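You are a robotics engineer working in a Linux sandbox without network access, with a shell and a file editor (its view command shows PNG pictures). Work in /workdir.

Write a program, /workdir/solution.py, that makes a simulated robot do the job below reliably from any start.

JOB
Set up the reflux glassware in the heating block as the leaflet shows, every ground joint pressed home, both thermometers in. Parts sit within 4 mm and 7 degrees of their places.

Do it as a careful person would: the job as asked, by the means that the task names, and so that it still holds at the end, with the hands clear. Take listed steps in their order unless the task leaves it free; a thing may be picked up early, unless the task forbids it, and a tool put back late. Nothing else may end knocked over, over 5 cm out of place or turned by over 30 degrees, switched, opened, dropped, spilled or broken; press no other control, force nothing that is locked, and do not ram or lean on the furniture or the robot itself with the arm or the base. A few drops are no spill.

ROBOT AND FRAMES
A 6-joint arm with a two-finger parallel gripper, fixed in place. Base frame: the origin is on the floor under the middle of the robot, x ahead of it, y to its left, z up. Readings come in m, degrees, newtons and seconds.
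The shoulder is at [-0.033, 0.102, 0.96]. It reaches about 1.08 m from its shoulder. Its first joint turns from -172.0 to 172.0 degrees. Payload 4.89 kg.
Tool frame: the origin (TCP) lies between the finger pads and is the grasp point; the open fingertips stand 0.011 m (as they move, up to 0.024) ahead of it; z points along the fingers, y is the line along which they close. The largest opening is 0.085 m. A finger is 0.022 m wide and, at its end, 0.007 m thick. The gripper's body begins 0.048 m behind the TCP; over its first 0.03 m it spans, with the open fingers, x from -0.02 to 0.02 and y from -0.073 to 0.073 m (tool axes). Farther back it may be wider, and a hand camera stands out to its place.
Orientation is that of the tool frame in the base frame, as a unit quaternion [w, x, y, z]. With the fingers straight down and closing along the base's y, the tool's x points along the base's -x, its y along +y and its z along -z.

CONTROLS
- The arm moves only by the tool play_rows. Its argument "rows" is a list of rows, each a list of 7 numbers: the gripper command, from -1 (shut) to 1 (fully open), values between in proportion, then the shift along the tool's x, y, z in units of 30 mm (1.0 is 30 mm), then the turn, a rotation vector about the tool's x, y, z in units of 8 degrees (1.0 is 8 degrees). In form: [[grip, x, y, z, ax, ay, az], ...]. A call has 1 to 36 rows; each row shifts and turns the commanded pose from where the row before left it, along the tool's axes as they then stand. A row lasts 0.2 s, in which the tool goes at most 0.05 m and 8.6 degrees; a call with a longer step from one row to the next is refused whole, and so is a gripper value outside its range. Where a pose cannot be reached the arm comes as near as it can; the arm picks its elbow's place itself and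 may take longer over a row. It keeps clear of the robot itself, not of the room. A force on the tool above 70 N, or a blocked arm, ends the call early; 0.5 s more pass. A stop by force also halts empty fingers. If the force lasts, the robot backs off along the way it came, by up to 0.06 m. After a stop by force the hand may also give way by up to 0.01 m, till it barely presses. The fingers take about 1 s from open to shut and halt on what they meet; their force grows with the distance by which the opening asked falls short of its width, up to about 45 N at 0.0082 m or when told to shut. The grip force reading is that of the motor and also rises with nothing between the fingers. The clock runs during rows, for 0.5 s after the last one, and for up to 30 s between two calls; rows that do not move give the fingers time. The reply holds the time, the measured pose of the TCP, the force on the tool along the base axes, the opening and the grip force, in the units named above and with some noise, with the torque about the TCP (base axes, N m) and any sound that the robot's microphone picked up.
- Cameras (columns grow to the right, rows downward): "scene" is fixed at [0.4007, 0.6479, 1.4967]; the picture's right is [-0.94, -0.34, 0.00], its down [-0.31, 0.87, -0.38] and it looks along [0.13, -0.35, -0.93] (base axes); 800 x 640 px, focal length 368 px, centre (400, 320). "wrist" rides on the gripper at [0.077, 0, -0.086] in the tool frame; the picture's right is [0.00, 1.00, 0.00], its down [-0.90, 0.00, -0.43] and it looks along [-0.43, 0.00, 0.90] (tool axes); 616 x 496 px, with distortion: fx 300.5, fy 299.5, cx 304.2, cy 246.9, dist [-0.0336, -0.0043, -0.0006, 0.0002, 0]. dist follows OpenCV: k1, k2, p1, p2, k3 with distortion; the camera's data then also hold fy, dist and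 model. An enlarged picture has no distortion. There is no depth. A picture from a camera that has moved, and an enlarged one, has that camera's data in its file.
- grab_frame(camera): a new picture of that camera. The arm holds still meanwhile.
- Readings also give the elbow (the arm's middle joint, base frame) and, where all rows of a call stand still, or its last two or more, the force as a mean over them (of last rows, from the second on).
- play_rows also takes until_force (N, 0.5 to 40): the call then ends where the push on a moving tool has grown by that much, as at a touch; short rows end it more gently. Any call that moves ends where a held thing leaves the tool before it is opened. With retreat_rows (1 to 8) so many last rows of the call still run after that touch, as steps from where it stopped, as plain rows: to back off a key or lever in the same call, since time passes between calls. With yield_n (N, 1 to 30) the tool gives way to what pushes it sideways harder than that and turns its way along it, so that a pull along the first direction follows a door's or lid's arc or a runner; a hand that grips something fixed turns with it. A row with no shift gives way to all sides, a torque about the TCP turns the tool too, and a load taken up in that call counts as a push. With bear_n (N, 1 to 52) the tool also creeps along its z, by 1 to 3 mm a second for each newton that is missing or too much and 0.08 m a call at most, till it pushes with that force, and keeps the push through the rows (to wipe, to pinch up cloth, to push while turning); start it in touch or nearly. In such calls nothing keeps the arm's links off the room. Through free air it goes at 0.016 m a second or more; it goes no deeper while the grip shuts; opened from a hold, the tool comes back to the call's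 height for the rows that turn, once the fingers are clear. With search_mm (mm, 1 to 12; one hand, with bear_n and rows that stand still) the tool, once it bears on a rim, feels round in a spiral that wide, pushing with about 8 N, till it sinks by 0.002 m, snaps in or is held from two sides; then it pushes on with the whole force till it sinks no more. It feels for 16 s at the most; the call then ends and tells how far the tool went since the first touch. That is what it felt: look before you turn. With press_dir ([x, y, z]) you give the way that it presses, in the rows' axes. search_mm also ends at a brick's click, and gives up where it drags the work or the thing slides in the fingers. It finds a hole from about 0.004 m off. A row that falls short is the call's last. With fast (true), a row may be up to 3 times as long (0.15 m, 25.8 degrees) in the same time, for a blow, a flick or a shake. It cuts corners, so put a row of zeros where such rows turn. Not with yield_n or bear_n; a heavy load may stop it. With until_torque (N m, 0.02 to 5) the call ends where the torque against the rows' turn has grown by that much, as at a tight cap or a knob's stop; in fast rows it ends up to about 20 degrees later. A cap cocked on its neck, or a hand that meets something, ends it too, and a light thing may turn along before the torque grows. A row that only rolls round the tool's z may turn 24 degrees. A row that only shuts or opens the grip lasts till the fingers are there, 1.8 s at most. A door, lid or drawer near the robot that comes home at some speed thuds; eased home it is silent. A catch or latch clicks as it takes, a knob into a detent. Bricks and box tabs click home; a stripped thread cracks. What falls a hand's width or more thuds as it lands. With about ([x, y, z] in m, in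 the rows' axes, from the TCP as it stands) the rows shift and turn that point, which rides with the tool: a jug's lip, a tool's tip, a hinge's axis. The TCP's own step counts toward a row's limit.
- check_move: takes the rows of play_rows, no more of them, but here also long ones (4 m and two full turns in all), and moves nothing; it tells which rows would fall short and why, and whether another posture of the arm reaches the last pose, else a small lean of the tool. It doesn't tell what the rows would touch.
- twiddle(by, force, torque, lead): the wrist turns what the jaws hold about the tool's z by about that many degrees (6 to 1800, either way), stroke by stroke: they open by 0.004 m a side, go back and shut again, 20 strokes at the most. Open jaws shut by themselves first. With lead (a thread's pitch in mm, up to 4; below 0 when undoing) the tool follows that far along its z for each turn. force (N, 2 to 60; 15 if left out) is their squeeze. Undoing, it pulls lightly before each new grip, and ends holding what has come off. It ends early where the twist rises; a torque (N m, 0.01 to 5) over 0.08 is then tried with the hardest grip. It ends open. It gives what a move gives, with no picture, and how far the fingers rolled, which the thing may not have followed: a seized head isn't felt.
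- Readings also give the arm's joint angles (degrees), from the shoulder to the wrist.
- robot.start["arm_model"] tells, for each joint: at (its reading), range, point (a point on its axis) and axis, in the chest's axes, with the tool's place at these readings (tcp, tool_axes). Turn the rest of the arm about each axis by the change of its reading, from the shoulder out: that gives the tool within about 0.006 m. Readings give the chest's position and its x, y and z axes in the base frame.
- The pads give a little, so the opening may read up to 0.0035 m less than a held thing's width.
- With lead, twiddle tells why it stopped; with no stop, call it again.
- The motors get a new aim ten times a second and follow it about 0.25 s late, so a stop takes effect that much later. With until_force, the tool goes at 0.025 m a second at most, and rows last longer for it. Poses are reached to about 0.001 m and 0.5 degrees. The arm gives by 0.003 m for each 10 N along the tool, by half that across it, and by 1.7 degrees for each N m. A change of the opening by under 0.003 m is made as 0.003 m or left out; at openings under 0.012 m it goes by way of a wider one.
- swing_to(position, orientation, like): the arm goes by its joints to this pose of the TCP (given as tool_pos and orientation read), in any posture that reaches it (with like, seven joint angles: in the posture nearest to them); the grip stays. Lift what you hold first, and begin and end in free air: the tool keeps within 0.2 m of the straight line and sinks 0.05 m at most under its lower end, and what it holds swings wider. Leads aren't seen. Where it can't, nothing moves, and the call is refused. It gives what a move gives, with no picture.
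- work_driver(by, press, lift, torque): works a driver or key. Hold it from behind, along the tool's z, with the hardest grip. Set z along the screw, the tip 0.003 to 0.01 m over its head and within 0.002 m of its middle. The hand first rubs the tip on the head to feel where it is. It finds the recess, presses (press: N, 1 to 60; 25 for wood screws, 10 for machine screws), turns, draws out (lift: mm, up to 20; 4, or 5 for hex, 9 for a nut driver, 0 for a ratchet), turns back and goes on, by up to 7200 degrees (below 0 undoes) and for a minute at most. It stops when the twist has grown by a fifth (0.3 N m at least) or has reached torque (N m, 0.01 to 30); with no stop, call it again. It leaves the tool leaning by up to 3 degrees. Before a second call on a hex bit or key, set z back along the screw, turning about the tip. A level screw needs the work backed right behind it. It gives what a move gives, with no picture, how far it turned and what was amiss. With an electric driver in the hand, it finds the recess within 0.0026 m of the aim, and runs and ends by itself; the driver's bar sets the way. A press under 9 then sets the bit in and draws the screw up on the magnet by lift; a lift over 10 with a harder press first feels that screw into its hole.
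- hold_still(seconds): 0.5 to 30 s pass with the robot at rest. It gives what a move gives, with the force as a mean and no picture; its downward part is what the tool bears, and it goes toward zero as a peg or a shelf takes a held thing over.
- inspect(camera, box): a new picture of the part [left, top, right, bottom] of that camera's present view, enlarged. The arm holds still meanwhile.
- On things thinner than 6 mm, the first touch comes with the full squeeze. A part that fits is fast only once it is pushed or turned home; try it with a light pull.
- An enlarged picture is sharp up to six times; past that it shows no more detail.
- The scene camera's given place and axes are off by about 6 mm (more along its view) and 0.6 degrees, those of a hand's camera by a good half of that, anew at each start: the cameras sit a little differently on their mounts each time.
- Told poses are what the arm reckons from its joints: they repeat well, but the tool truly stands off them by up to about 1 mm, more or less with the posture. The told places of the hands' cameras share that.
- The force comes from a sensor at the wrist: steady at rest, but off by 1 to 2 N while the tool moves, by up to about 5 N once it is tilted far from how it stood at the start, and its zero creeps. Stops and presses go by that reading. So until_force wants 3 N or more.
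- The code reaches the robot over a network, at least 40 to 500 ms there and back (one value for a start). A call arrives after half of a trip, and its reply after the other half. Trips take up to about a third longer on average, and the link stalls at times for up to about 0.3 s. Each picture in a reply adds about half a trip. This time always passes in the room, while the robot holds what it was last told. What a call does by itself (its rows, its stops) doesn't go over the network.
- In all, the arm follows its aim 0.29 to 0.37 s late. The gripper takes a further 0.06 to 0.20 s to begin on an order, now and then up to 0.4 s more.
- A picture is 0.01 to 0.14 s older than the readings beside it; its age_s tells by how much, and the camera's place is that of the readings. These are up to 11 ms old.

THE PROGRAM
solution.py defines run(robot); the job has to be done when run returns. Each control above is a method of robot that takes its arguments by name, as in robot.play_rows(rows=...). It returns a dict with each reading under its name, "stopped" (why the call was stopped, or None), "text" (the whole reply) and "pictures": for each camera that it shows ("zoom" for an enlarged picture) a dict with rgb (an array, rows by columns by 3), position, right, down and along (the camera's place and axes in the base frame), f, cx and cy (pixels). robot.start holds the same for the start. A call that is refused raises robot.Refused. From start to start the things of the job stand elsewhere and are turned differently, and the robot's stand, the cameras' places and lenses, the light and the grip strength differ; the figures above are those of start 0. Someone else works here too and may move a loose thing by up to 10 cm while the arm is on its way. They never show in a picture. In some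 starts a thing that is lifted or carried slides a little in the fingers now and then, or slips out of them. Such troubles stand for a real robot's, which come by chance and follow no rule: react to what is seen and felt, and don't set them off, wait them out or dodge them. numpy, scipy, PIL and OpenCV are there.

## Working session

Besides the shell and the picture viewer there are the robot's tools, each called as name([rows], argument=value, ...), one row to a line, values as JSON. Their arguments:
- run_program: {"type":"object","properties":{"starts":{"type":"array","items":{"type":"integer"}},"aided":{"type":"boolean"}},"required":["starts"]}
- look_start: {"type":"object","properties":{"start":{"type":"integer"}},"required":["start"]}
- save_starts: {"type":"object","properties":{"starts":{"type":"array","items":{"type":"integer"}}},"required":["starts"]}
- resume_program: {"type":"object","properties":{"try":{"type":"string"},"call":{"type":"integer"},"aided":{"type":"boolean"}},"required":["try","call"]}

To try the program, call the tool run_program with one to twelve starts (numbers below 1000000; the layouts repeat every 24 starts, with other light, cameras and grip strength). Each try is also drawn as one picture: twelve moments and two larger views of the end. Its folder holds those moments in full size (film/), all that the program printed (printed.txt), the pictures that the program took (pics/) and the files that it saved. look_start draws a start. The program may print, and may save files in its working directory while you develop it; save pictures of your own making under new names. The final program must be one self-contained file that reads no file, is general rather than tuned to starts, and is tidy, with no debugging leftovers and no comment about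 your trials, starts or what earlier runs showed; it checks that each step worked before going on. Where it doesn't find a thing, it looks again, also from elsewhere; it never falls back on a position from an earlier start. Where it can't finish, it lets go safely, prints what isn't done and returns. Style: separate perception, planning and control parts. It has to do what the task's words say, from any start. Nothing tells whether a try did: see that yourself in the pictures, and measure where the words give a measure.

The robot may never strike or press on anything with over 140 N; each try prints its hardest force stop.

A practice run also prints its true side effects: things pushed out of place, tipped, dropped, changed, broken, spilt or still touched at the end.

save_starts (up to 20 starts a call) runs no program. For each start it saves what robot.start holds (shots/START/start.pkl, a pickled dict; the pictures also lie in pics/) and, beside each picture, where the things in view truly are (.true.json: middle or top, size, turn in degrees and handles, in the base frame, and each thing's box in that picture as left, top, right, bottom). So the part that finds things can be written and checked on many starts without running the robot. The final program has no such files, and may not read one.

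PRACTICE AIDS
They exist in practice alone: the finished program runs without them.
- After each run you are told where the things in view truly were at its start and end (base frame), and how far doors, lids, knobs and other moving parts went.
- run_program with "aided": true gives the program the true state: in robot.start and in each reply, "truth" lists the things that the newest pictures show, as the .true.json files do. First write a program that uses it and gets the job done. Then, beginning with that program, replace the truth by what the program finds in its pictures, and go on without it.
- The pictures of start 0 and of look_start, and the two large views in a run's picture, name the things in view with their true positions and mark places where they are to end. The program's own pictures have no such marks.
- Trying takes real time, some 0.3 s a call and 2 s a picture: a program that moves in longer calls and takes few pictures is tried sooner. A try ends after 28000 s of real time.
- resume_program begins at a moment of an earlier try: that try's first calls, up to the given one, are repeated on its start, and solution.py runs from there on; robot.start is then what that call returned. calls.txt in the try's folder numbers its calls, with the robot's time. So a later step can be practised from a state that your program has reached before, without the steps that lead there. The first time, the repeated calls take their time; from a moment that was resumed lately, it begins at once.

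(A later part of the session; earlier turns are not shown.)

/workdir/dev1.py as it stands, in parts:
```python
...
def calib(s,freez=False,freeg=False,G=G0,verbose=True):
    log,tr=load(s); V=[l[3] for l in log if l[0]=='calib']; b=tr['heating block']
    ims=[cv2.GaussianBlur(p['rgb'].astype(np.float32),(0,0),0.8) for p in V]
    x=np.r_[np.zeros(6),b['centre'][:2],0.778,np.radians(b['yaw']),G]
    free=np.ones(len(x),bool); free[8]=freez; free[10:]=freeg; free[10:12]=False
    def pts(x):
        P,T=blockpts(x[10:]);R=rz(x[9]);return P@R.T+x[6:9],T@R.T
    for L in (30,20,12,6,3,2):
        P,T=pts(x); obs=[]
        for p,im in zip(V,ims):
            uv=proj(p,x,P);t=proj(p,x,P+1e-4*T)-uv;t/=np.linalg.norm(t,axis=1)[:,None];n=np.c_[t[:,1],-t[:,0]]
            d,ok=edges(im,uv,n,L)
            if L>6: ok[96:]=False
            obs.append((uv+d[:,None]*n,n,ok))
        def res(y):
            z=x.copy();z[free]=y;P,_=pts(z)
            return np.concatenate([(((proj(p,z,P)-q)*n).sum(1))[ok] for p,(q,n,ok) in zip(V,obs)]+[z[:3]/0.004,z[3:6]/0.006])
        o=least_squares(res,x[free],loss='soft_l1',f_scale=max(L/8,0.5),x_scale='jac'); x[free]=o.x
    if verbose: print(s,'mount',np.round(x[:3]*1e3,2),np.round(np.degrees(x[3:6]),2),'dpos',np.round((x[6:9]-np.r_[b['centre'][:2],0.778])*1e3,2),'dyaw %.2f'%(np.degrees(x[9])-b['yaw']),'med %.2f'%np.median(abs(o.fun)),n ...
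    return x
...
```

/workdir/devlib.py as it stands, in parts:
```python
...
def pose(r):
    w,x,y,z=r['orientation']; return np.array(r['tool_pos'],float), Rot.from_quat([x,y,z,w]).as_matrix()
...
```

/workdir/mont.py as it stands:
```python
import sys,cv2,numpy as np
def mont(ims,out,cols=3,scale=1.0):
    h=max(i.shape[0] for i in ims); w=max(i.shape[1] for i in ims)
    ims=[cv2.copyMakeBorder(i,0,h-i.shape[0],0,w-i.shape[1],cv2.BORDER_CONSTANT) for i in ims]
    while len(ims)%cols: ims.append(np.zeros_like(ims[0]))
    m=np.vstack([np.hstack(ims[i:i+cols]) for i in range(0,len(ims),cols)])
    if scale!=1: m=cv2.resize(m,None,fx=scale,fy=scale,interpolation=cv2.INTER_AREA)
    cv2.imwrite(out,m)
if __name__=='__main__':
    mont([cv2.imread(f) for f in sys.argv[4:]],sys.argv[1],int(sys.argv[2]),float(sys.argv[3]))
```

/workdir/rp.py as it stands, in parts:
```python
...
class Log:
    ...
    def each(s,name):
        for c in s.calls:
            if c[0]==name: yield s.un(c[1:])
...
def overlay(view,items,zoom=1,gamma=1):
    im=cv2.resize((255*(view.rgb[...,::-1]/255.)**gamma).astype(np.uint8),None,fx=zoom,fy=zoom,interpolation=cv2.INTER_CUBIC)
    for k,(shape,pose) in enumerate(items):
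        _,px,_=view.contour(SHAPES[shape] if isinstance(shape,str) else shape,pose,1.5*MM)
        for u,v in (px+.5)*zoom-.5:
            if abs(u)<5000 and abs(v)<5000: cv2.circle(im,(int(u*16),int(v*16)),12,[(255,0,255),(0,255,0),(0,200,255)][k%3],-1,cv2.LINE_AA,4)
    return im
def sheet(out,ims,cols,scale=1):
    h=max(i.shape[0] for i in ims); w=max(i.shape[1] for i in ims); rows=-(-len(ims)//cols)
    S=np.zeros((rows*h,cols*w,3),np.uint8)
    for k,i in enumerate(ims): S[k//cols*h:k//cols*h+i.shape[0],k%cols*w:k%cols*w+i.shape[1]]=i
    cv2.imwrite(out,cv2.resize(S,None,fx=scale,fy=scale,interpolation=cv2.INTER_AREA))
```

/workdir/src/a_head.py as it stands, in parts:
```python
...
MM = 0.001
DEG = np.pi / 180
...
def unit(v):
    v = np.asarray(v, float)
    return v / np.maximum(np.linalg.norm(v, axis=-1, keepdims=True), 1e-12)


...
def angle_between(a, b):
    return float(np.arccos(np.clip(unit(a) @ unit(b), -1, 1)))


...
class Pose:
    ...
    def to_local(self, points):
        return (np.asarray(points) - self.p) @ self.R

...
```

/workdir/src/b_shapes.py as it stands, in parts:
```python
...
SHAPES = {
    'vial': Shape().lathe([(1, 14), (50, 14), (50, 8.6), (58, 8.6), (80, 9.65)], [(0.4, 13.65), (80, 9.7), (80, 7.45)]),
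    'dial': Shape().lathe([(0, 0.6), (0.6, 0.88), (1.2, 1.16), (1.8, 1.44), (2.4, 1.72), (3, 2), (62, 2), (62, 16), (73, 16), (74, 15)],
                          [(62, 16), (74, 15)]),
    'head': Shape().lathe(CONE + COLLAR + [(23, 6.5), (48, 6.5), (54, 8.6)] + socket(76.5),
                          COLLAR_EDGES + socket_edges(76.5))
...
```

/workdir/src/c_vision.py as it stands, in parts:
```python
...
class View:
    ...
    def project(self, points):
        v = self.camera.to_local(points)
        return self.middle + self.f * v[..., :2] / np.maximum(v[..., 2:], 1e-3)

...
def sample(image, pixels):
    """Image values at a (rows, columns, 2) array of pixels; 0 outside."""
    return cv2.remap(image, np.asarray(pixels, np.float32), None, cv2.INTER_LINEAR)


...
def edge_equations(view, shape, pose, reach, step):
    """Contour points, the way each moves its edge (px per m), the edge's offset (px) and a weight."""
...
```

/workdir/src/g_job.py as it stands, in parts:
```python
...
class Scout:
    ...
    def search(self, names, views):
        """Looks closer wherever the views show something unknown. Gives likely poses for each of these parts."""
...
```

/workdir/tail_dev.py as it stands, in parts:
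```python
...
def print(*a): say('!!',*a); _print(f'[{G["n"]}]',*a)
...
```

```bash
cd /workdir && cat build.py tail_dev.py rp.py ed.py && cat runs/022_start10/verbose.txt | tail -n 70 | cut -c1-220
```

```text
import sys,glob
src=''.join(open(f).read().rstrip('\n')+'\n\n\n' for f in sorted(glob.glob('src/*.py'))).rstrip('\n')+'\n'
for a in sys.argv[1:]: src+=open('tail_dev.py' if a=='dev' else a).read()
open('solution.py','w').write(src)

# ---------------- development tail
import pickle, time, sys, traceback
np.set_printoptions(linewidth=220, suppress=True, precision=1)
NAMES={'vial':'reaction vial','dial':'dial thermometer','head':'two-necked head','adapter':'thermometer adapter','stem':'stem thermometer','condenser':'air condenser','tube':'drying tube','block':'heating block'}
PICS=[]; CALLS=[]; G={'job':None,'t0':time.process_time(),'clock':0,'n':0,'truth':{}}
def pack(o):
    if isinstance(o,View): return ('View',o.index,pack(o.told.inverse()@o.camera))
    if isinstance(o,Pose): return ('Pose',o.R,o.p)
    if isinstance(o,dict): return {k:pack(v) for k,v in o.items()}
    if isinstance(o,list): return [pack(v) for v in o]
    if isinstance(o,tuple): return tuple(pack(v) for v in o)
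    if isinstance(o,(Shape,Group)): return 'shape'
    return o
_print=print; VERB=open('verbose.txt','w')
def say(*a): _print(f'[{G["n"]:3d} p{len(PICS):<3d}]',*a,file=VERB,flush=True)
def print(*a): say('!!',*a); _print(f'[{G["n"]}]',*a)
def err(name,pose):
    t=G['truth'].get(NAMES[name])
    if t is None or pose is None: return ''
    mid=PARTS[name].middle if name in PARTS else UP*0.019
    return f"err {(pose.to_world(mid)-G['job'].hand.offset-t['centre'])/MM} tilt {angle_between(pose.axis,UP)/DEG:.1f}/{t['tilt']}"+(f" yaw {heading_of(pose.R[:,0])/DEG:.1f}/{t['yaw']}" if name in('head','block') else '')
class Spy:
    def __init__(s,r): s.r=r; s.start=r.start; s.Refused=r.Refused
    def __getattr__(s,k):
        def call(**a):
            r=getattr(s.r,k)(**a); G['n']+=1; G['clock']=r.get('clock',G['clock'])
            if k=='inspect':
                PICS.append((r['pictures']['zoom'],r.get('truth'),G['job'].hand.offset)); G['truth'].update({t['name']:t for t in r.get('truth') or []})
            if r.get('heard'): (say if r['heard']=='snap' else print)('   heard',r['heard']); G['snaps']=G.get('snaps',0)+str(r['heard']).count('snap')
            if r.get('stopped') and 'until_force' not in a: print('   STOPPED',r['stopped'][:80])
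            return r
        return call
_vi=View.__init__
def _vinit(s,p,m,f): _vi(s,p,m,f); s.index=len(PICS)-1; p['fingers']=f
View.__init__=_vinit
def spy(name,show):
    f=globals()[name]
    def g(*a,**k):
        t=time.process_time(); r=f(*a,**k); CALLS.append((name,pack(a),pack(k),pack(r)))
        txt=show(a,r)
        if txt: say('  ',name,txt,f'{time.process_time()-t:.1f}s')
        return r
    globals()[name]=g
spy('find_all_furniture',lambda a,r:str(list(r)))
spy('find_on_bench',lambda a,r:f'{a[1]} '+' '.join(f'{s:.2f}' for s,_ in r)+(' '+err(a[1],r[0][1]) if r else ''))
spy('unknown_spots',lambda a,r:str(len(r)))
spy('refine',lambda a,r:f'{a[1]} {r[0]:.2f} '+err(a[1],r[1]))
spy('calibrate',lambda a,r:f'{r[0].p/MM} {turn_vector(r[0].R)/DEG} z {r[1].p[2]:.4f} '+err('block',r[1])+' '+' '.join(f'{support([v],a[1],r[1]):.2f}' for v in a[0]))
spy('find_in_hand',lambda a,r:f'{a[1]} {r[0]:.2f} d {(r[1].p-a[3].p)/MM} {np.cross(a[3].axis,r[1].axis)/DEG} prior '+err(a[1],a[2]@a[3])+' post '+err(a[1],a[2]@r[1]))
spy('find_stack',lambda a,r:f'lean {r.axis[:2]/DEG} yaw {wrap(heading_of(r.R[:,0])-heading_of(G["job"].bench.things["block"].R[:,0]))/DEG:.1f} '+' '.join(n+' '+err(n,r@p) for n,p in list(stack_of(a[1]).items())[-1:]))
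spy('find_in_seat',lambda a,r:f'{a[1]} {r[0]:.2f} proud {r[1]/MM:.1f} side {(r[2].p-a[2].p)[:2]/MM} '+err(a[1],r[2]))
def spym(cls,name,show):
    f=getattr(cls,name)
    def g(*a,**k):
        t=time.process_time(); r=f(*a,**k); txt=show(a,k,r)
        if txt: say('  ',name,txt,f'{time.process_time()-t:.1f}s')
        return r
    setattr(cls,name,g)
spym(Planner,'grasp_to_mount',lambda a,k,r:f'{a[1]} '+('None' if r is None else f'cost {r[0]:.1f} lean {angle_between(r[1].part.axis,[0,0,-1])/DEG:.0f} open {(r[1].opening-r[1].width)/MM:.0f}'))
spym(Planner,'relaying',lambda a,k,r:f'{a[1]} '+('None' if r is None else f'cost {r[0].cost:.1f} to {r[1].p/MM}'))
spym(Scout,'still_there',lambda a,k,r:None if r else 'NO')
spym(Scout,'place_block',lambda a,k,r:err('block',a[1]))
def _mv(a,k,r):
    m=a[0]; h=m.hand
    if 'until_force' in k and not r:
        s=''
        if m.load is not None and PARTS[m.load.name].carrier in m.bench.things:
            s=f'to seat {((h.pose@m.load.pose).p-m.bench.seat(m.load.name).p)/MM}'
        return f'touch({k["until_force"]}) {s} F {h.force} w {h.opening/MM:.1f}'
spym(Mover,'move',_mv)
spym(Mover,'close_on',lambda a,k,r:f'{(r.p-a[1].tool.p)/MM} w {a[0].hand.opening/MM:.1f} F {a[0].hand.force}')
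_m=Job.mount
def _mount(s,name): say('==',name,f'clock {G["clock"]:.0f} cpu {time.process_time()-G["t0"]:.0f}'); CALLS.append(('bench',pack(dict(s.bench.things)),pack(s.bench.frame),name)); return _m(s,name)
Job.mount=_mount
_ji=Job.__init__
def _jinit(s,r): G['job']=s; _ji(s,r)
Job.__init__=_jinit
_run=run
def run(robot):
    try: _run(Spy(robot))
    except Exception: print(traceback.format_exc()[-900:])
    finally:
        for p,_,_ in PICS: p['rgb']=cv2.imencode('.png',p['rgb'],[cv2.IMWRITE_PNG_COMPRESSION,1])[1]
        pickle.dump((PICS,CALLS),open('log.pkl','wb'))
        print('snaps',G.get('snaps',0),'END mounted',len(G['job'].bench.mounted),f'clock {G["clock"]:.0f} cpu {time.process_time()-G["t0"]:.0f}')
import glob,pickle,sys,time
for f in sorted(glob.glob('src/*.py')): exec(open(f).read())
from mont import mont
np.set_printoptions(linewidth=200,suppress=True,precision=2)
NAMES={'vial':'reaction vial','dial':'dial thermometer','head':'two-necked head','adapter':'thermometer adapter','stem':'stem thermometer','condenser':'air condenser','tube':'drying tube','block':'heating block'}
class Log:
    def __init__(s,run):
        s.dir=sorted(glob.glob(f'runs/{run}*'))[-1] if not run.startswith('runs') else run
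        s.pics,s.calls=pickle.load(open(s.dir+'/log.pkl','rb')); s.v={}
    def view(s,i,mount=IDENTITY):
        if i not in s.v:
            p=dict(s.pics[i][0]); p['rgb']=cv2.imdecode(p['rgb'],1); s.v[i]=View(p,mount,p.get('fingers',np.zeros((0,4)))); s.v[i].index=i
        s.v[i].camera=s.v[i].told@mount
        return s.v[i]
    def truth(s,i,name): return next((t for t in s.pics[i][1] or [] if t['name']==NAMES.get(name,name)),None)
    def un(s,o):
        if isinstance(o,tuple) and o and isinstance(o[0],str) and o[0]=='View': return s.view(o[1],s.un(o[2]))
        if isinstance(o,tuple) and o and isinstance(o[0],str) and o[0]=='Pose': return Pose(o[1],o[2])
        if isinstance(o,dict): return {k:s.un(v) for k,v in o.items()}
        if isinstance(o,list): return [s.un(v) for v in o]
        if isinstance(o,tuple): return tuple(s.un(v) for v in o)
        return o
    def each(s,name):
        for c in s.calls:
            if c[0]==name: yield s.un(c[1:])
    def planner(s,name):
        th,fr,_=[c for c in s.each('bench') if c[2]==name][-1]
        return Planner(Arm(pickle.load(open('shots/3/start.pkl','rb'))),Bench(fr,th,list(PARTS)[:list(PARTS).index(name)]))
def overlay(view,items,zoom=1,gamma=1):
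    im=cv2.resize((255*(view.rgb[...,::-1]/255.)**gamma).astype(np.uint8),None,fx=zoom,fy=zoom,interpolation=cv2.INTER_CUBIC)
    for k,(shape,pose) in enumerate(items):
        _,px,_=view.contour(SHAPES[shape] if isinstance(shape,str) else shape,pose,1.5*MM)
        for u,v in (px+.5)*zoom-.5:
            if abs(u)<5000 and abs(v)<5000: cv2.circle(im,(int(u*16),int(v*16)),12,[(255,0,255),(0,255,0),(0,200,255)][k%3],-1,cv2.LINE_AA,4)
    return im
def sheet(out,ims,cols,scale=1):
    h=max(i.shape[0] for i in ims); w=max(i.shape[1] for i in ims); rows=-(-len(ims)//cols)
    S=np.zeros((rows*h,cols*w,3),np.uint8)
    for k,i in enumerate(ims): S[k//cols*h:k//cols*h+i.shape[0],k%cols*w:k%cols*w+i.shape[1]]=i
    cv2.imwrite(out,cv2.resize(S,None,fx=scale,fy=scale,interpolation=cv2.INTER_AREA))
def sub(p,*pairs):
    p='src/'+p+'.py' if '.' not in p else p
    s=open(p).read()
    for a,b in pairs:
        assert s.count(a)==1,(p,s.count(a),a)
        s=s.replace(a,b)
    open(p,'w').write(s)
def block(p,start,end,new):
    """replace from start up to (not including) end"""
    p='src/'+p+'.py' if '.' not in p else p
    s=open(p).read(); assert s.count(start)==1,(p,s.count(start),start)
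    i=s.index(start); j=len(s) if end is None else s.index(end,i+len(start))
    open(p,'w').write(s[:i]+new+s[j:])
[371 p114]    move touch(4) to seat [ 0.9  0.3 21.1] F [-0.8  0.9 -0.6] w 20.3 0.0s
[374 p116]    find_in_hand tube 0.93 d [-0.2 -0.1  0.7] [ 0.2 -0.2 -0.1] prior err [-1.   1.2  1.4] tilt 2.1/2 post err [-0.7  0.8  1. ] tilt 2.2/2 0.4s
[380 p116]    move touch(4) to seat [ 0.5  0.6 20.8] F [-0.9  1.1 -0.7] w 20.3 0.0s
[383 p118]    find_in_hand tube 0.93 d [-0.2  0.   0.4] [-0.  -0.1  0. ] prior err [-1.2  0.7  0.8] tilt 2.2/2 post err [-1.   0.5  0.7] tilt 2.1/2 0.4s
[387 p118]    move touch(4) to seat [ 0.1  1.5 20.6] F [-0.9  0.9 -0.3] w 20.3 0.0s
[390 p120]    find_in_hand tube 1.00 d [-0.2 -0.1  0.3] [ 0.1 -0.1 -0. ] prior err [-0.9 -0.   1.3] tilt 2.0/2 post err [-0.7 -0.2  1.2] tilt 2.0/2 0.4s
[394 p120]    move touch(4) to seat [ 0.1 -0.3 20.5] F [-0.8  0.9 -0.6] w 20.3 0.0s
[397 p122]    find_in_hand tube 1.02 d [-0.1  0.1  0.2] [-0.  -0.1  0. ] prior err [-0.7  0.4  0.8] tilt 2.0/2 post err [-0.5  0.3  0.7] tilt 1.9/2 0.4s
[401 p122]    move touch(4) to seat [-0.4  0.7 20.6] F [-1.   0.7 -0.5] w 20.3 0.0s
[404 p124]    find_in_hand tube 0.95 d [-0.1  0.   0.2] [-0. -0.  0.] prior err [-0.1  0.5  0.7] tilt 1.9/2 post err [-0.   0.4  0.6] tilt 1.9/2 0.4s
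[408 p124]    move touch(4) to seat [-0.2  1.8 20.3] F [-0.7  1.1 -0.7] w 20.3 0.0s
[411 p126]    find_in_hand tube 0.97 d [-0.1 -0.1  0.2] [ 0.  -0.1 -0. ] prior err [0.  0.6 0.9] tilt 1.9/2 post err [0.1 0.5 0.8] tilt 1.9/2 0.4s
[416 p126]    move touch(4) to seat [ 2.5  1.3 20.1] F [-0.9  1.1 -0.4] w 20.3 0.0s
[419 p128]    find_in_hand tube 0.99 d [-0.  -0.1  0.1] [ 0.  0. -0.] prior err [-0.3 -0.   0.7] tilt 1.9/2 post err [-0.2 -0.1  0.6] tilt 1.9/2 0.5s
[425 p128]    move touch(4) to seat [-1.6  1.  20.3] F [-0.9  1.  -0.7] w 20.3 0.0s
[428 p130]    find_in_hand tube 0.98 d [-0.   0.1  0.1] [-0.1  0.   0.1] prior err [-0.5 -0.   0.9] tilt 1.9/2 post err [-0.4 -0.1  0.8] tilt 1.9/2 0.4s
[434 p130]    move touch(4) to seat [-0.4 -0.3 20.3] F [-1.2  0.8 -0.6] w 20.3 0.0s
[435 p130] !! drying tube: it does not go into its place
[439 p130]    move touch(3) to seat [ 179.1 -209.7 -213.5] F [ 1.3 -0.  -0.1] w 20.3 0.0s
[441 p130] == tube clock 911 cpu 98
[444 p131]    find_on_bench tube 0.88 0.59 err [-0.2 -0.3  0.3] tilt 90.0/90 0.2s
[446 p132]    refine tube 0.91 err [-0.1 -0.3  0.3] tilt 90.0/90 0.1s
[446 p132]    grasp_to_mount tube cost 1.0 lean 38 open 14 0.8s
[451 p133]    close_on [ 0.1  0.1 -0.2] w 20.9 F [ 1.4  0.3 -0.7] 0.0s
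[455 p135]    find_in_hand tube 0.89 d [ 0.2 -0.1  0.3] [ 0.  0. -0.] prior err [ 0.2 -0.4  0.3] tilt 2.1/2 post err [ 0.1 -0.5 -0.1] tilt 2.2/2 0.5s
[462 p135]    move touch(4) to seat [ 1.   0.9 23.1] F [-0.6  1.  -0.4] w 20.3 0.0s
[465 p137]    find_in_hand tube 0.94 d [ 1.8 -0.1  2.9] [ 0.1  0.3 -0.1] prior err [ 0.3 -0.2  4.1] tilt 2.0/2 post err [ 0.6 -0.6  0.7] tilt 2.2/2 0.5s
[469 p137]    move touch(4) to seat [ 0.1  0.7 19.9] F [-0.7  1.  -0.8] w 20.3 0.0s
[472 p139]    find_in_hand tube 0.96 d [ 0.1  0.  -0.1] [-0.   0.1  0. ] prior err [ 0.2 -0.7  0.6] tilt 1.8/2 post err [ 0.2 -0.7  0.6] tilt 1.8/2 0.3s
[478 p139]    move touch(4) to seat [ 1.6 -0.2 20. ] F [-0.8  1.  -0.7] w 20.3 0.0s
[481 p141]    find_in_hand tube 0.98 d [ 0.1  0.  -0. ] [-0.   0.1  0. ] prior err [ 0.7 -0.4  0.5] tilt 1.8/2 post err [ 0.7 -0.4  0.5] tilt 1.8/2 0.3s
[485 p141]    move touch(4) to seat [ 0.1 -0.1 20. ] F [-0.6  0.8 -0.9] w 20.3 0.0s
[488 p143]    find_in_hand tube 0.95 d [ 0.1  0.  -0. ] [-0.   0.1  0. ] prior err [-0.  -0.3  0. ] tilt 1.8/2 post err [ 0.  -0.3 -0. ] tilt 1.8/2 0.4s
[494 p143]    move touch(4) to seat [ 1.4 -1.3 23.1] F [-0.1  0.7 -0.9] w 20.3 0.0s
[497 p145]    find_in_hand tube 0.99 d [2.1 0.  2.2] [ 0.   0.4 -0. ] prior err [ 0.5 -0.9  3.5] tilt 1.8/2 post err [ 0.5 -0.9  0.4] tilt 2.1/2 0.5s
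[502 p145]    move touch(4) to seat [ 2.7 -0.7 19.9] F [-0.4  1.  -1.1] w 20.3 0.0s
[505 p147]    find_in_hand tube 0.98 d [ 0.1 -0.1 -0. ] [-0.   0.1  0. ] prior err [ 0.9 -0.6  0.2] tilt 2.0/2 post err [ 0.8 -0.7  0.2] tilt 2.0/2 0.4s
[510 p147]    move touch(4) to seat [ 2.5  1.5 20.1] F [-0.5  0.8 -0.9] w 20.3 0.0s
[513 p149]    find_in_hand tube 1.01 d [-0.  0.  0.] [-0.  0.  0.] prior err [ 0.6 -1.  -0.2] tilt 2.0/2 post err [ 0.6 -1.  -0.2] tilt 2.0/2 0.4s
[518 p149]    move touch(4) to seat [-0.6  2.8 20.1] F [-0.1  1.  -1. ] w 20.3 0.0s
[521 p151]    find_in_hand tube 0.95 d [ 0. -0. -0.] [ 0.   0.1 -0. ] prior err [ 0.8 -0.7 -0.3] tilt 2.0/2 post err [ 0.8 -0.7 -0.4] tilt 2.1/2 0.4s
[527 p151]    move touch(4) to seat [-0.1 -1.1 19.9] F [-0.3  1.  -0.8] w 20.3 0.0s
[528 p151] !! drying tube: it does not go into its place
[532 p151]    move touch(3) to seat [ 179.2 -208.7 -211.6] F [ 2.3  0.1 -0.2] w 20.3 0.0s
[534 p151] == tube clock 1076 cpu 105
[537 p152]    find_on_bench tube 0.84 0.56 err [-0.3 -0.2  0.3] tilt 90.0/90 0.2s
[539 p153]    refine tube 0.86 err [-0.3 -0.3  0.3] tilt 90.0/90 0.1s
[539 p153]    grasp_to_mount tube cost 1.0 lean 38 open 14 0.7s
[544 p154]    close_on [0.6 0.5 0.1] w 20.9 F [ 2.3  0.4 -0.8] 0.0s
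[548 p156]    find_in_hand tube 0.91 d [ 2.7 -0.2  2.3] [ 0.2  0.4 -0.2] prior err [ 1.2 -1.   3.4] tilt 2.3/2 post err [ 0.8 -0.8 -0.1] tilt 2.7/2 0.4s
[552 p156]    move touch(4) to seat [ 1.3  0.4 19.9] F [-0.   1.  -0.5] w 20.9 0.0s
[555 p158]    find_in_hand tube 0.92 d [ 0.2  0.  -0.1] [-0.   0.2  0. ] prior err [ 0.6 -0.8  0.2] tilt 1.9/2 post err [ 0.5 -0.8  0.2] tilt 1.9/2 0.4s
[562 p158]    move touch(4) to seat [-0.3  0.5 21.5] F [-0.1  1.6 -0.8] w 20.3 0.0s
[565 p160]    find_in_hand tube 0.94 d [1.2 0.  0.8] [ 0.   0.2 -0. ] prior err [ 1.2 -0.9  1.7] tilt 1.9/2 post err [ 1.  -0.7  0.4] tilt 2.0/2 0.3s
[569 p160]    move touch(4) to seat [ 0.7 -0.3 20.3] F [-0.1  1.4 -0.6] w 20.3 0.0s
[572 p162]    find_in_hand tube 0.97 d [0.1 0.  0. ] [-0.   0.1  0. ] prior err [ 0.1 -0.8  0.1] tilt 2.1/2 post err [ 0.1 -0.8  0. ] tilt 2.1/2 0.4s
[577 p162]    move touch(4) to seat [ 1.5 -0.3 20.3] F [-0.1  1.7 -0.3] w 20.3 0.0s
[580 p164]    find_in_hand tube 0.98 d [ 0. -0.  0.] [ 0.   0.1 -0. ] prior err [ 0.8 -0.6 -0. ] tilt 2.1/2 post err [ 0.9 -0.6 -0.1] tilt 2.2/2 0.4s
[585 p164]    move touch(4) to seat [ 1.9 -1.6 20. ] F [-0.4  1.5 -0.6] w 20.3 0.0s
[588 p166]    find_in_hand tube 0.97 d [-0.  0.  0.] [-0.  0.  0.] prior err [ 0.2 -0.9  0.4] tilt 2.2/2 post err [ 0.3 -0.9  0.4] tilt 2.2/2 0.3s
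[593 p166]    move touch(4) to seat [ 0.3  2.2 20. ] F [-0.2  1.6 -0.6] w 20.3 0.0s
[596 p168]    find_in_hand tube 0.96 d [0. 0. 0.] [-0.  0.  0.] prior err [ 0.5  0.  -0. ] tilt 2.2/2 post err [ 0.5  0.  -0.1] tilt 2.2/2 0.4s
[602 p168]    move touch(4) to seat [-0.9 -0.7 20.2] F [-0.4  1.4 -0.7] w 20.3 0.0s
[605 p170]    find_in_hand tube 0.97 d [ 0.1 -0.  -0. ] [ 0.   0.1 -0. ] prior err [ 0.2 -1.   0. ] tilt 2.1/2 post err [ 0.2 -1.  -0. ] tilt 2.2/2 0.3s
[611 p170]    move touch(4) to seat [ 2.5  0.9 19.8] F [-0.4  1.6 -0.5] w 20.3 0.0s
[614 p172]    find_in_hand tube 1.01 d [ 0.   0.  -0.1] [-0.1  0.   0. ] prior err [ 0.9 -0.5  0.1] tilt 2.0/2 post err [ 0.8 -0.5  0.1] tilt 2.0/2 0.4s
[620 p172]    move touch(4) to seat [ 0.2 -1.7 20.2] F [-0.3  1.7 -0.9] w 20.3 0.0s
[621 p172] !! drying tube: it does not go into its place
[621 p172] !! Not done: it does not go into its place
[621 p172] !! snaps 3 END mounted 6 clock 1224 cpu 118
```

```bash
cd /workdir && for d in runs/021_start* runs/022_start*; do echo -n "$(basename $d): "; grep -o "find_in_hand [a-z]*" $d/verbose.txt | uniq -c | awk '{printf "%s:%s ", $3, $1}'; echo; done; grep -h "grasp_to_mount\|relaying" runs/021_start*/verbose.txt runs/022_start*/verbose.txt | awk '{$1="";$2=""; print}' | sed 's/ p[0-9]* *\]//' | awk '{print $(NF-7),$(NF-3)}' | sort | uniq -c | sort -k2 | head -50
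```

```text
021_start0: vial:1 dial:1 head:1 adapter:1 stem:1 condenser:1 tube:1 
021_start1: vial:1 dial:1 head:1 adapter:1 stem:1 condenser:1 tube:1 
021_start2: vial:1 dial:1 head:2 adapter:1 stem:1 condenser:1 tube:1 
021_start4: vial:1 dial:1 head:1 adapter:1 stem:1 condenser:1 tube:1 
021_start5: vial:1 dial:1 head:1 adapter:1 stem:1 condenser:1 tube:10 
021_start6: vial:1 dial:1 head:1 adapter:1 stem:1 condenser:1 tube:1 
022_start10: vial:1 dial:1 head:1 adapter:1 stem:1 condenser:1 tube:36 
022_start11: vial:1 dial:1 head:1 adapter:1 stem:1 condenser:1 tube:1 
022_start7: vial:1 dial:1 head:1 adapter:1 stem:1 condenser:1 tube:1 
022_start8: vial:1 dial:1 head:1 adapter:1 stem:1 condenser:1 tube:1 
022_start9: vial:1 dial:1 head:1 adapter:1 stem:1 condenser:1 tube:1 
      1 adapter 53
      1 condenser 0
      1 dial 25
      1 dial 47
      1 head 38
      1 stem 0
      1 tube 53
      2 vial 0awk: cmd. line:1: (FILENAME=- FNR=10) fatal: attempt to access field -2
```

```bash
cd /workdir && cat > t1.py <<'E'
from rp import *
ims=[]
for run in ('021_start5','022_start10','022_start9'):
    L=Log(run)
    a,k,r=[c for c in L.each('find_in_hand') if c[0][1]=='tube'][0]
    views,name,tool,held=a[:4]
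    for v in views[:1]:
        ims.append(overlay(v,[],1)); ims.append(overlay(v,[('tube',tool@held),('tube',tool@r[1])],1))
sheet('v/a.png',ims,2)
E
python t1.py
```

```text
(no output)
```

View /workdir/v/a.png

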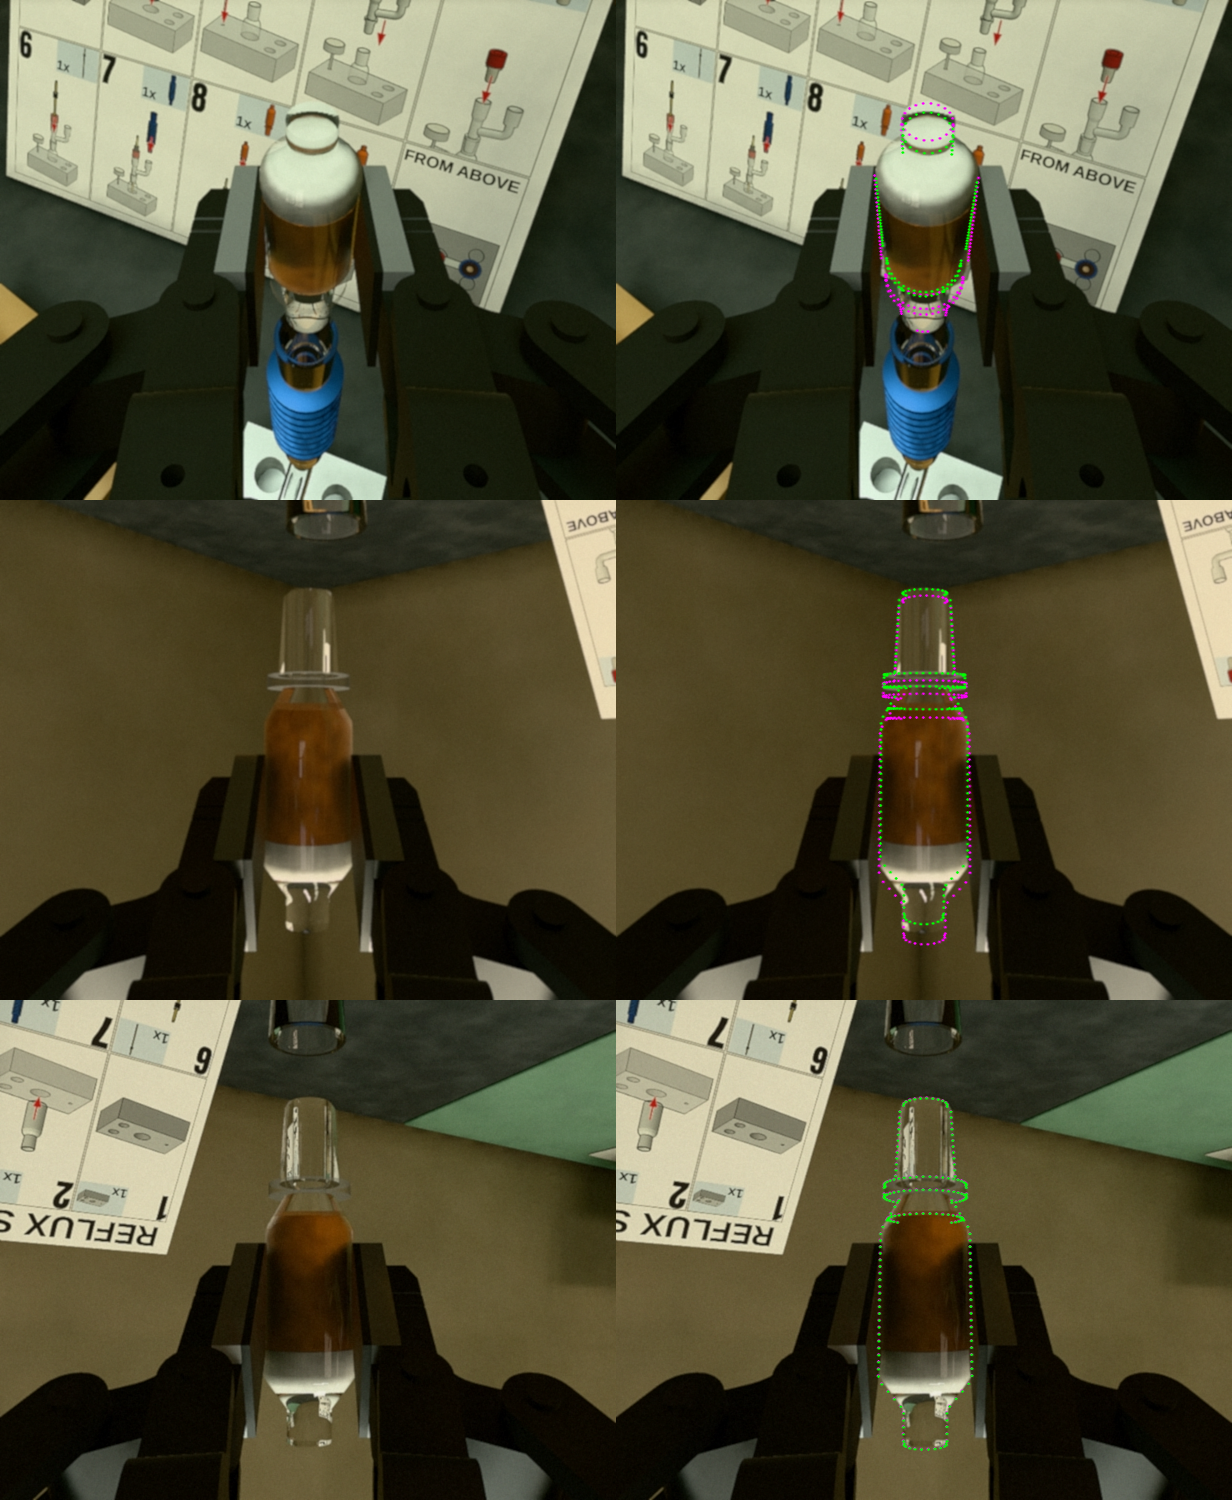

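```bash
cd /workdir && cat > t1.py <<'E'
from rp import *
# rectify the held tube into (z, lateral) coordinates using the grasp-time pose
ims=[]
for run in ('021_start0','021_start1','021_start2','021_start4','021_start6','022_start7','022_start8','022_start9','022_start11'):
    L=Log(run)
    a,k,r=[c for c in L.each('find_in_hand') if c[0][1]=='tube'][0]
    views,name,tool,held=a[:4]; pose=tool@r[1]; v=views[0]
    side=unit(np.cross(pose.axis,v.camera.p-pose.p))
    z,y=np.meshgrid(np.arange(82,-4,-0.1),np.arange(-13,13.01,0.1),indexing='ij')
    P=pose.p+z[...,None]*MM*pose.axis+y[...,None]*MM*side
    im=sample(v.rgb,v.project(P)); im=(255*(im[...,::-1]/255.)**0.6).astype(np.uint8)
    for rr in (10.5,9.5):
        for s in (-1,1): im[::6,int((13+s*rr)*10)]=(255,0,255) if rr==10.5 else (0,255,0)
    ims.append(im); print(run,round(r[0],2),angle_between(held.axis,[0,0,-1])/DEG,(r[1].p-held.p)/MM)
sheet('v/a.png',ims,9,0.75)
E
python t1.py
```

```text
021_start0 1.2 53.179819655889744 [-0.08 -0.01 -0.08]
021_start1 1.07 53.30895123582205 [-1.22  0.1  -0.08]
021_start2 0.49 38.10866757792766 [-0.07  0.18  0.01]
021_start4 0.96 37.85334598912207 [-0.46  0.35 -0.15]
021_start6 0.97 70.10691050011255 [-0.06  0.39 -0.22]
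022_start7 0.81 38.19610361296863 [-0.29 -0.05  0.02]
022_start8 1.06 44.955440150713464 [-0.55 -0.78  0.46]
022_start9 0.89 53.10255580827533 [-0.14 -0.    0.01]
022_start11 1.09 59.97575357360534 [0.09 0.26 0.43]
```

View /workdir/v/a.png

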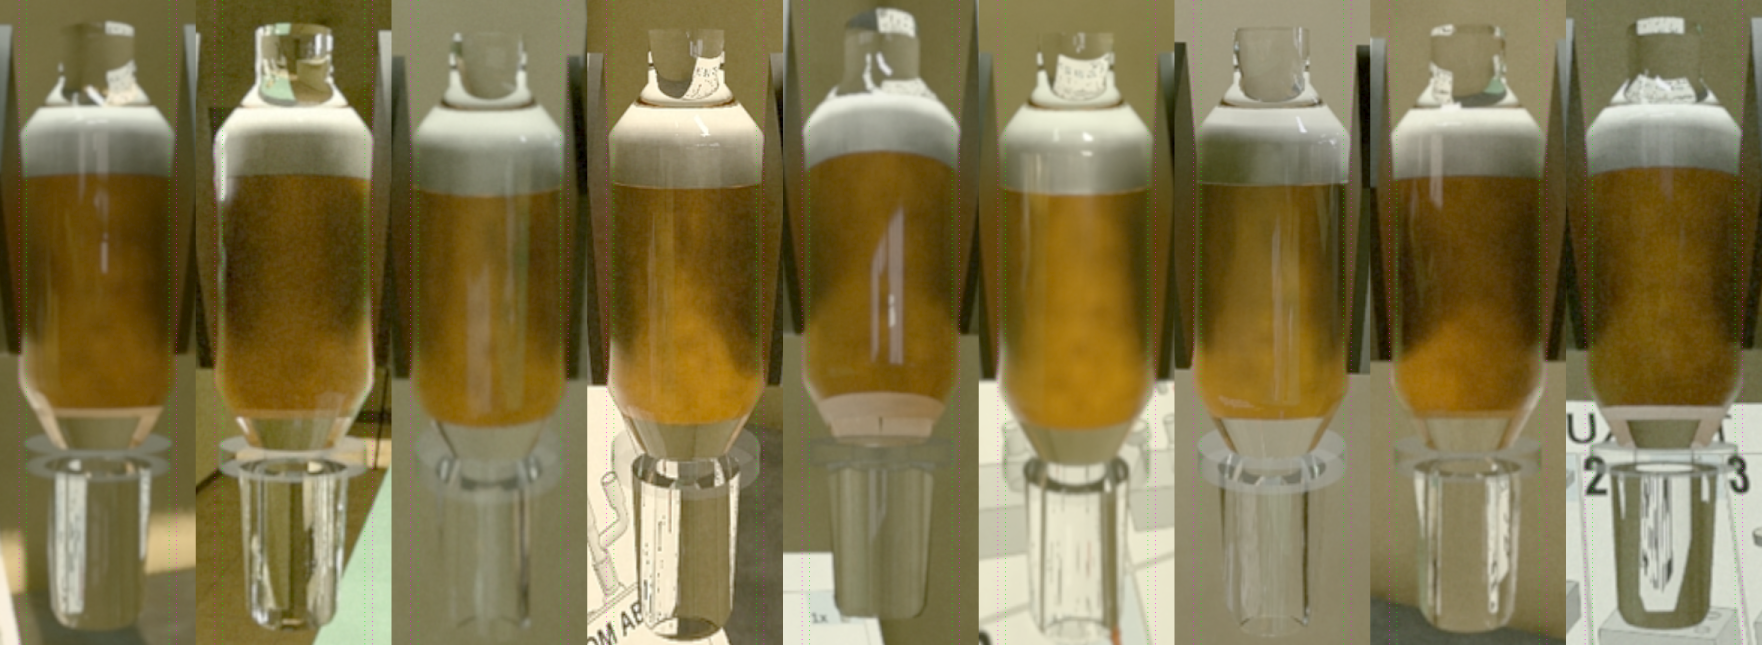

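```bash
cd /workdir && grep -A22 -m1 "== tube" runs/022_start10/verbose.txt | cut -c1-200;  grep -A12 -m1 "== tube" runs/021_start5/verbose.txt | cut -c1-200; echo; grep -h find_in_hand runs/021_start*/verbose.txt runs/022_start{7,8,9,11}/verbose.txt runs/022_start10/verbose.txt | python -c "
import sys,re
import numpy as np
for l in sys.stdin:
    m=re.search(r'prior err \[(.*?)\]',l); e=np.array(m.group(1).split(),float)
    if np.linalg.norm(e)>2 and 'tube' not in l: print(l.strip()[24:190])
"
```

```text
[252 p83 ] == tube clock 571 cpu 79
[254 p84 ]    find_on_bench tube 0.96 0.61 err [ 0.5 -0.7  0.3] tilt 90.0/90 0.1s
[256 p85 ]    refine tube 0.99 err [ 0.5 -0.6  0.3] tilt 90.0/90 0.1s
[256 p85 ]    grasp_to_mount tube cost 2.1 lean 70 open 14 0.5s
[261 p86 ]    close_on [-0.7 -0.  -0. ] w 20.9 F [-0.6  0.4  0.1] 0.0s
[263 p86 ] !! drying tube: it slipped out of the fingers
[263 p86 ] == tube clock 597 cpu 80
[266 p87 ]    unknown_spots 1 0.1s
[268 p88 ]    find_on_bench tube 0.79 0.66 0.41 0.38 err [0.7 0.3 0.3] tilt 90.0/90 0.4s
[270 p89 ]    find_on_bench tube 1.00 0.71 err [0.6 0.3 0.3] tilt 90.0/90 0.2s
[272 p90 ]    refine tube 1.02 err [0.7 0.4 0.3] tilt 90.0/90 0.1s
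[272 p90 ]    grasp_to_mount tube cost 1.5 lean 60 open 14 0.9s
[277 p91 ]    close_on [0.8 0.9 1.8] w 20.9 F [-1.3  0.4  0.1] 0.0s
[281 p93 ]    find_in_hand tube 1.18 d [ 1.  -0.   3.2] [-0.   2.9  0.1] prior err [-0.2  0.4  2.1] tilt 2.2/2 post err [ 3.9  0.6 -0.5] tilt 5.0/2 0.5s
[285 p93 ]    move touch(4) to seat [ 1.1  0.6 19.9] F [ 1.2  0.2 -1.1] w 20.3 0.0s
[288 p95 ]    find_in_hand tube 1.20 d [ 0.1 -0.1 -0. ] [ 0.1  0.3 -0.2] prior err [4.  0.3 0.1] tilt 2.2/1 post err [ 4.1  0.4 -0. ] tilt 2.5/1 0.5s
[292 p95 ]    move touch(4) to seat [-0.5  0.2 19.9] F [ 1.1 -0.  -0.7] w 20.3 0.0s
[295 p97 ]    find_in_hand tube 1.20 d [ 0.1 -0.  -0. ] [ 0.   0.2 -0. ] prior err [ 3.7  0.1 -0.5] tilt 1.9/1 post err [ 3.7  0.1 -0.6] tilt 2.1/1 0.5s
[299 p97 ]    move touch(4) to seat [ 1.8 -0.3 19.9] F [ 1.2  0.4 -1.1] w 20.3 0.0s
[302 p99 ]    find_in_hand tube 1.23 d [ 0.   0.  -0.1] [-0.   0.2  0. ] prior err [3.8 0.6 0.1] tilt 1.8/2 post err [3.8 0.6 0.1] tilt 2.0/2 0.3s
[306 p99 ]    move touch(4) to seat [ 0.3 -0.8 20.1] F [ 1.1  0.2 -1.3] w 20.3 0.0s
[309 p101]    find_in_hand tube 1.25 d [ 0.  -0.  -0.1] [ 0.   0.1 -0. ] prior err [ 4.6  0.1 -0.5] tilt 2.0/2 post err [ 4.6  0.1 -0.5] tilt 2.2/2 0.4s
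[314 p101]    move touch(4) to seat [ 2.7  1.2 19.9] F [ 1.  -0.2 -1.1] w 20.3 0.0s
[239 p78 ] == tube clock 528 cpu 79
[241 p79 ]    find_on_bench tube 1.15 0.63 err [-0.7 -0.7 -0.3] tilt 90.0/90 0.2s
[243 p80 ]    refine tube 1.16 err [-0.6 -0.6 -0.3] tilt 90.0/90 0.1s
[243 p80 ]    grasp_to_mount tube cost 3.3 lean 70 open 14 0.5s
[248 p81 ]    close_on [0.1 0.2 0. ] w 20.7 F [-0.  -0.1 -0.8] 0.0s
[252 p83 ]    find_in_hand tube 0.95 d [ 0.7 -0.1  9.1] [0.  6.5 0.1] prior err [0.8 0.2 0.3] tilt 1.6/2 post err [ 3.1  3.7 -2.5] tilt 5.0/2 0.4s
[256 p83 ]    move touch(4) to seat [ 0.2  0.1 17.4] F [1.4 2.3 0.8] w 20.7 0.0s
[259 p85 ]    find_in_hand tube 0.94 d [ 0.6 -0.9 -0.9] [0.3 0.  0.6] prior err [ 3.   3.3 -3.4] tilt 1.4/8 post err [ 2.3  3.  -2.5] tilt 1.8/8 0.4s
[263 p85 ]    move touch(4) to seat [-0.2  0.2 18.4] F [0.9 1.7 0.1] w 20.7 0.0s
[266 p87 ]    find_in_hand tube 0.86 d [ 0.6 -0.2 -0.4] [0.1 0.2 0.1] prior err [ 2.9  3.4 -2.2] tilt 1.5/8 post err [ 2.7  3.3 -1.6] tilt 1.4/8 0.4s
[270 p87 ]    move touch(4) to seat [ 0.7  0.6 18.8] F [1.  1.3 0.1] w 20.7 0.0s
[273 p89 ]    find_in_hand tube 0.90 d [ 0.2 -0.3 -0.3] [0.1 0.1 0.3] prior err [ 2.5  2.7 -1.5] tilt 1.2/8 post err [ 2.3  2.5 -1.2] tilt 1.3/8 0.4s
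[278 p89 ]    move touch(4) to seat [ 0.1 -1.2 19.3] F [0.8 1.6 0.1] w 20.7 0.0s

nd stem 0.95 d [-0.2  0.3 -0. ] [-0.1 -0.1 -0. ] prior err [-0.5  0.8  2.4] tilt 0.1/0 post err [-0.7  0.6  2.5] tilt 0.1/0 0.9s
nd condenser 0.79 d [-0.7 -0.   0.7] [ 0.1 -0.8 -0. ] prior err [-0.5  1.   3. ] tilt 0.2/0 post err [-0.4  1.   2.4] tilt 0.8/0 0.5s
```

```bash
cd /workdir && cat > t2.py <<'E'
from rp import *
import collections
RUNS=['021_start%d'%i for i in (0,1,2,4,5,6)]+['022_start%d'%i for i in (7,8,9,10,11)]
res=collections.defaultdict(list)
for run in RUNS:
    L=Log(run); seen=set()
    for a,k,r in L.each('find_in_hand'):
        views,name,tool,held=a[:4]
        if name in seen: continue
        seen.add(name)
        if np.linalg.norm(r[1].p-held.p)>1.3*MM: continue
        pose=tool@r[1]; sh=SHAPES[name]
        for v in views:
            pts,way,off,w=edge_equations(v,sh,pose,0.8*MM,0.7*MM)
            if not len(pts): continue
            loc=pose.to_local(pts); rad=unit(loc*[1,1,0])@pose.R.T
            g=(way*rad).sum(1); n=np.linalg.norm(way,axis=1)
            side=(np.abs(g)>0.93*n)&(w>0.15*w.max())&(np.abs(loc[:,0])<17*MM)
            for z,rr,o in zip(loc[side,2]/MM,np.hypot(*loc[side,:2].T)/MM,off[side]/g[side]/MM):
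                for j,(p,q,r0,r1) in enumerate(sh.cones):
                    if p[0]==0 and p[2]/MM+.2<z<q[2]/MM-.2: res[name,round(p[2]/MM,1),round(q[2]/MM,1),round(r0/MM,2),round(r1/MM,2)].append((run,o))
for key in sorted(res):
    by=collections.defaultdict(list)
    for run,o in res[key]: by[run].append(o)
    m=[np.median(v) for v in by.values() if len(v)>5]
    if len(m)>2: print(key,len(res[key]),'med %.2f'%np.median(m),np.round(sorted(m),2))
E
python t2.py
```

```text
('adapter', np.float64(1.0), np.float64(20.0), np.float64(6.2), np.float64(7.25)) 909 med 0.00 [-0.07 -0.06 -0.05 -0.04 -0.    0.01  0.02  0.03  0.04  0.09]
('adapter', np.float64(20.0), np.float64(23.0), np.float64(9.8), np.float64(9.8)) 108 med -0.06 [-0.15 -0.13 -0.1  -0.09 -0.06 -0.05 -0.03  0.11  0.25]
('condenser', np.float64(1.0), np.float64(20.0), np.float64(6.2), np.float64(7.25)) 161 med 0.08 [-0.17 -0.12 -0.1   0.06  0.09  0.1   0.14  0.23]
('condenser', np.float64(26.4), np.float64(87.7), np.float64(13.0), np.float64(13.0)) 1306 med -0.08 [-0.23 -0.18 -0.16 -0.1  -0.08 -0.05 -0.01 -0.01 -0.  ]
('condenser', np.float64(92.5), np.float64(115.0), np.float64(8.6), np.float64(9.65)) 565 med 0.03 [-0.01 -0.01 -0.    0.02  0.03  0.07  0.09  0.14  0.24]
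('dial', np.float64(3.0), np.float64(62.0), np.float64(2.0), np.float64(2.0)) 2162 med -0.06 [-0.12 -0.09 -0.09 -0.08 -0.06 -0.05 -0.04 -0.04 -0.03 -0.03]
('head', np.float64(1.0), np.float64(20.0), np.float64(6.2), np.float64(7.25)) 958 med -0.05 [-0.36 -0.14 -0.14 -0.07 -0.06 -0.05 -0.02 -0.    0.02  0.02  0.07]
('head', np.float64(20.0), np.float64(23.0), np.float64(9.8), np.float64(9.8)) 141 med 0.06 [-0.12 -0.03 -0.02  0.02  0.05  0.06  0.07  0.09  0.13  0.19]
('head', np.float64(23.0), np.float64(48.0), np.float64(6.5), np.float64(6.5)) 936 med -0.01 [-0.14 -0.1  -0.05 -0.02 -0.01 -0.01 -0.01  0.02  0.1   0.11  0.18]
('head', np.float64(48.0), np.float64(54.0), np.float64(6.5), np.float64(8.6)) 163 med -0.05 [-0.22 -0.19 -0.16 -0.11 -0.08 -0.05  0.    0.02  0.07  0.09  0.22]
('head', np.float64(54.0), np.float64(76.5), np.float64(8.6), np.float64(9.65)) 258 med 0.17 [-0.08 -0.05 -0.01 -0.    0.05  0.17  0.17  0.21  0.23  0.31  0.35]
('stem', np.float64(0.0), np.float64(132.0), np.float64(3.0), np.float64(3.0)) 3962 med 0.07 [-0.27  0.06  0.06  0.07  0.11  0.17  0.2 ]
('stem', np.float64(144.0), np.float64(175.0), np.float64(3.0), np.float64(3.0)) 551 med 0.01 [-0.18 -0.06 -0.03  0.01  0.04  0.04  0.1 ]
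('tube', np.float64(1.0), np.float64(20.0), np.float64(6.2), np.float64(7.25)) 833 med -0.06 [-0.28 -0.2  -0.12 -0.09 -0.06 -0.05 -0.04 -0.01 -0.  ]
('tube', np.float64(20.0), np.float64(23.0), np.float64(9.8), np.float64(9.8)) 119 med 0.03 [-0.08 -0.01  0.    0.01  0.03  0.04  0.05  0.09  0.1 ]
('tube', np.float64(23.0), np.float64(31.0), np.float64(5.85), np.float64(10.5)) 46 med 0.14 [0.06 0.07 0.21 0.28]
('tube', np.float64(31.0), np.float64(64.5), np.float64(10.5), np.float64(10.5)) 141 med -0.13 [-0.22 -0.21 -0.18 -0.17 -0.13 -0.12 -0.12 -0.11 -0.08]
('tube', np.float64(71.0), np.float64(78.3), np.float64(4.8), np.float64(4.8)) 131 med 0.08 [-0.07 -0.03 -0.02  0.07  0.08  0.09  0.12  0.16  0.25]
('vial', np.float64(1.0), np.float64(50.0), np.float64(14.0), np.float64(14.0)) 2096 med -0.01 [-0.07 -0.06 -0.06 -0.05 -0.01 -0.01  0.02  0.03  0.03  0.04  0.08]
('vial', np.float64(50.0), np.float64(58.0), np.float64(8.6), np.float64(8.6)) 211 med 0.03 [-0.03 -0.03 -0.02 -0.02 -0.02  0.03  0.11  0.13  0.17  0.17  0.26]
('vial', np.float64(58.0), np.float64(80.0), np.float64(8.6), np.float64(9.65)) 658 med -0.03 [-0.14 -0.11 -0.1  -0.03 -0.03 -0.03  0.01  0.02  0.03  0.05  0.21]
```

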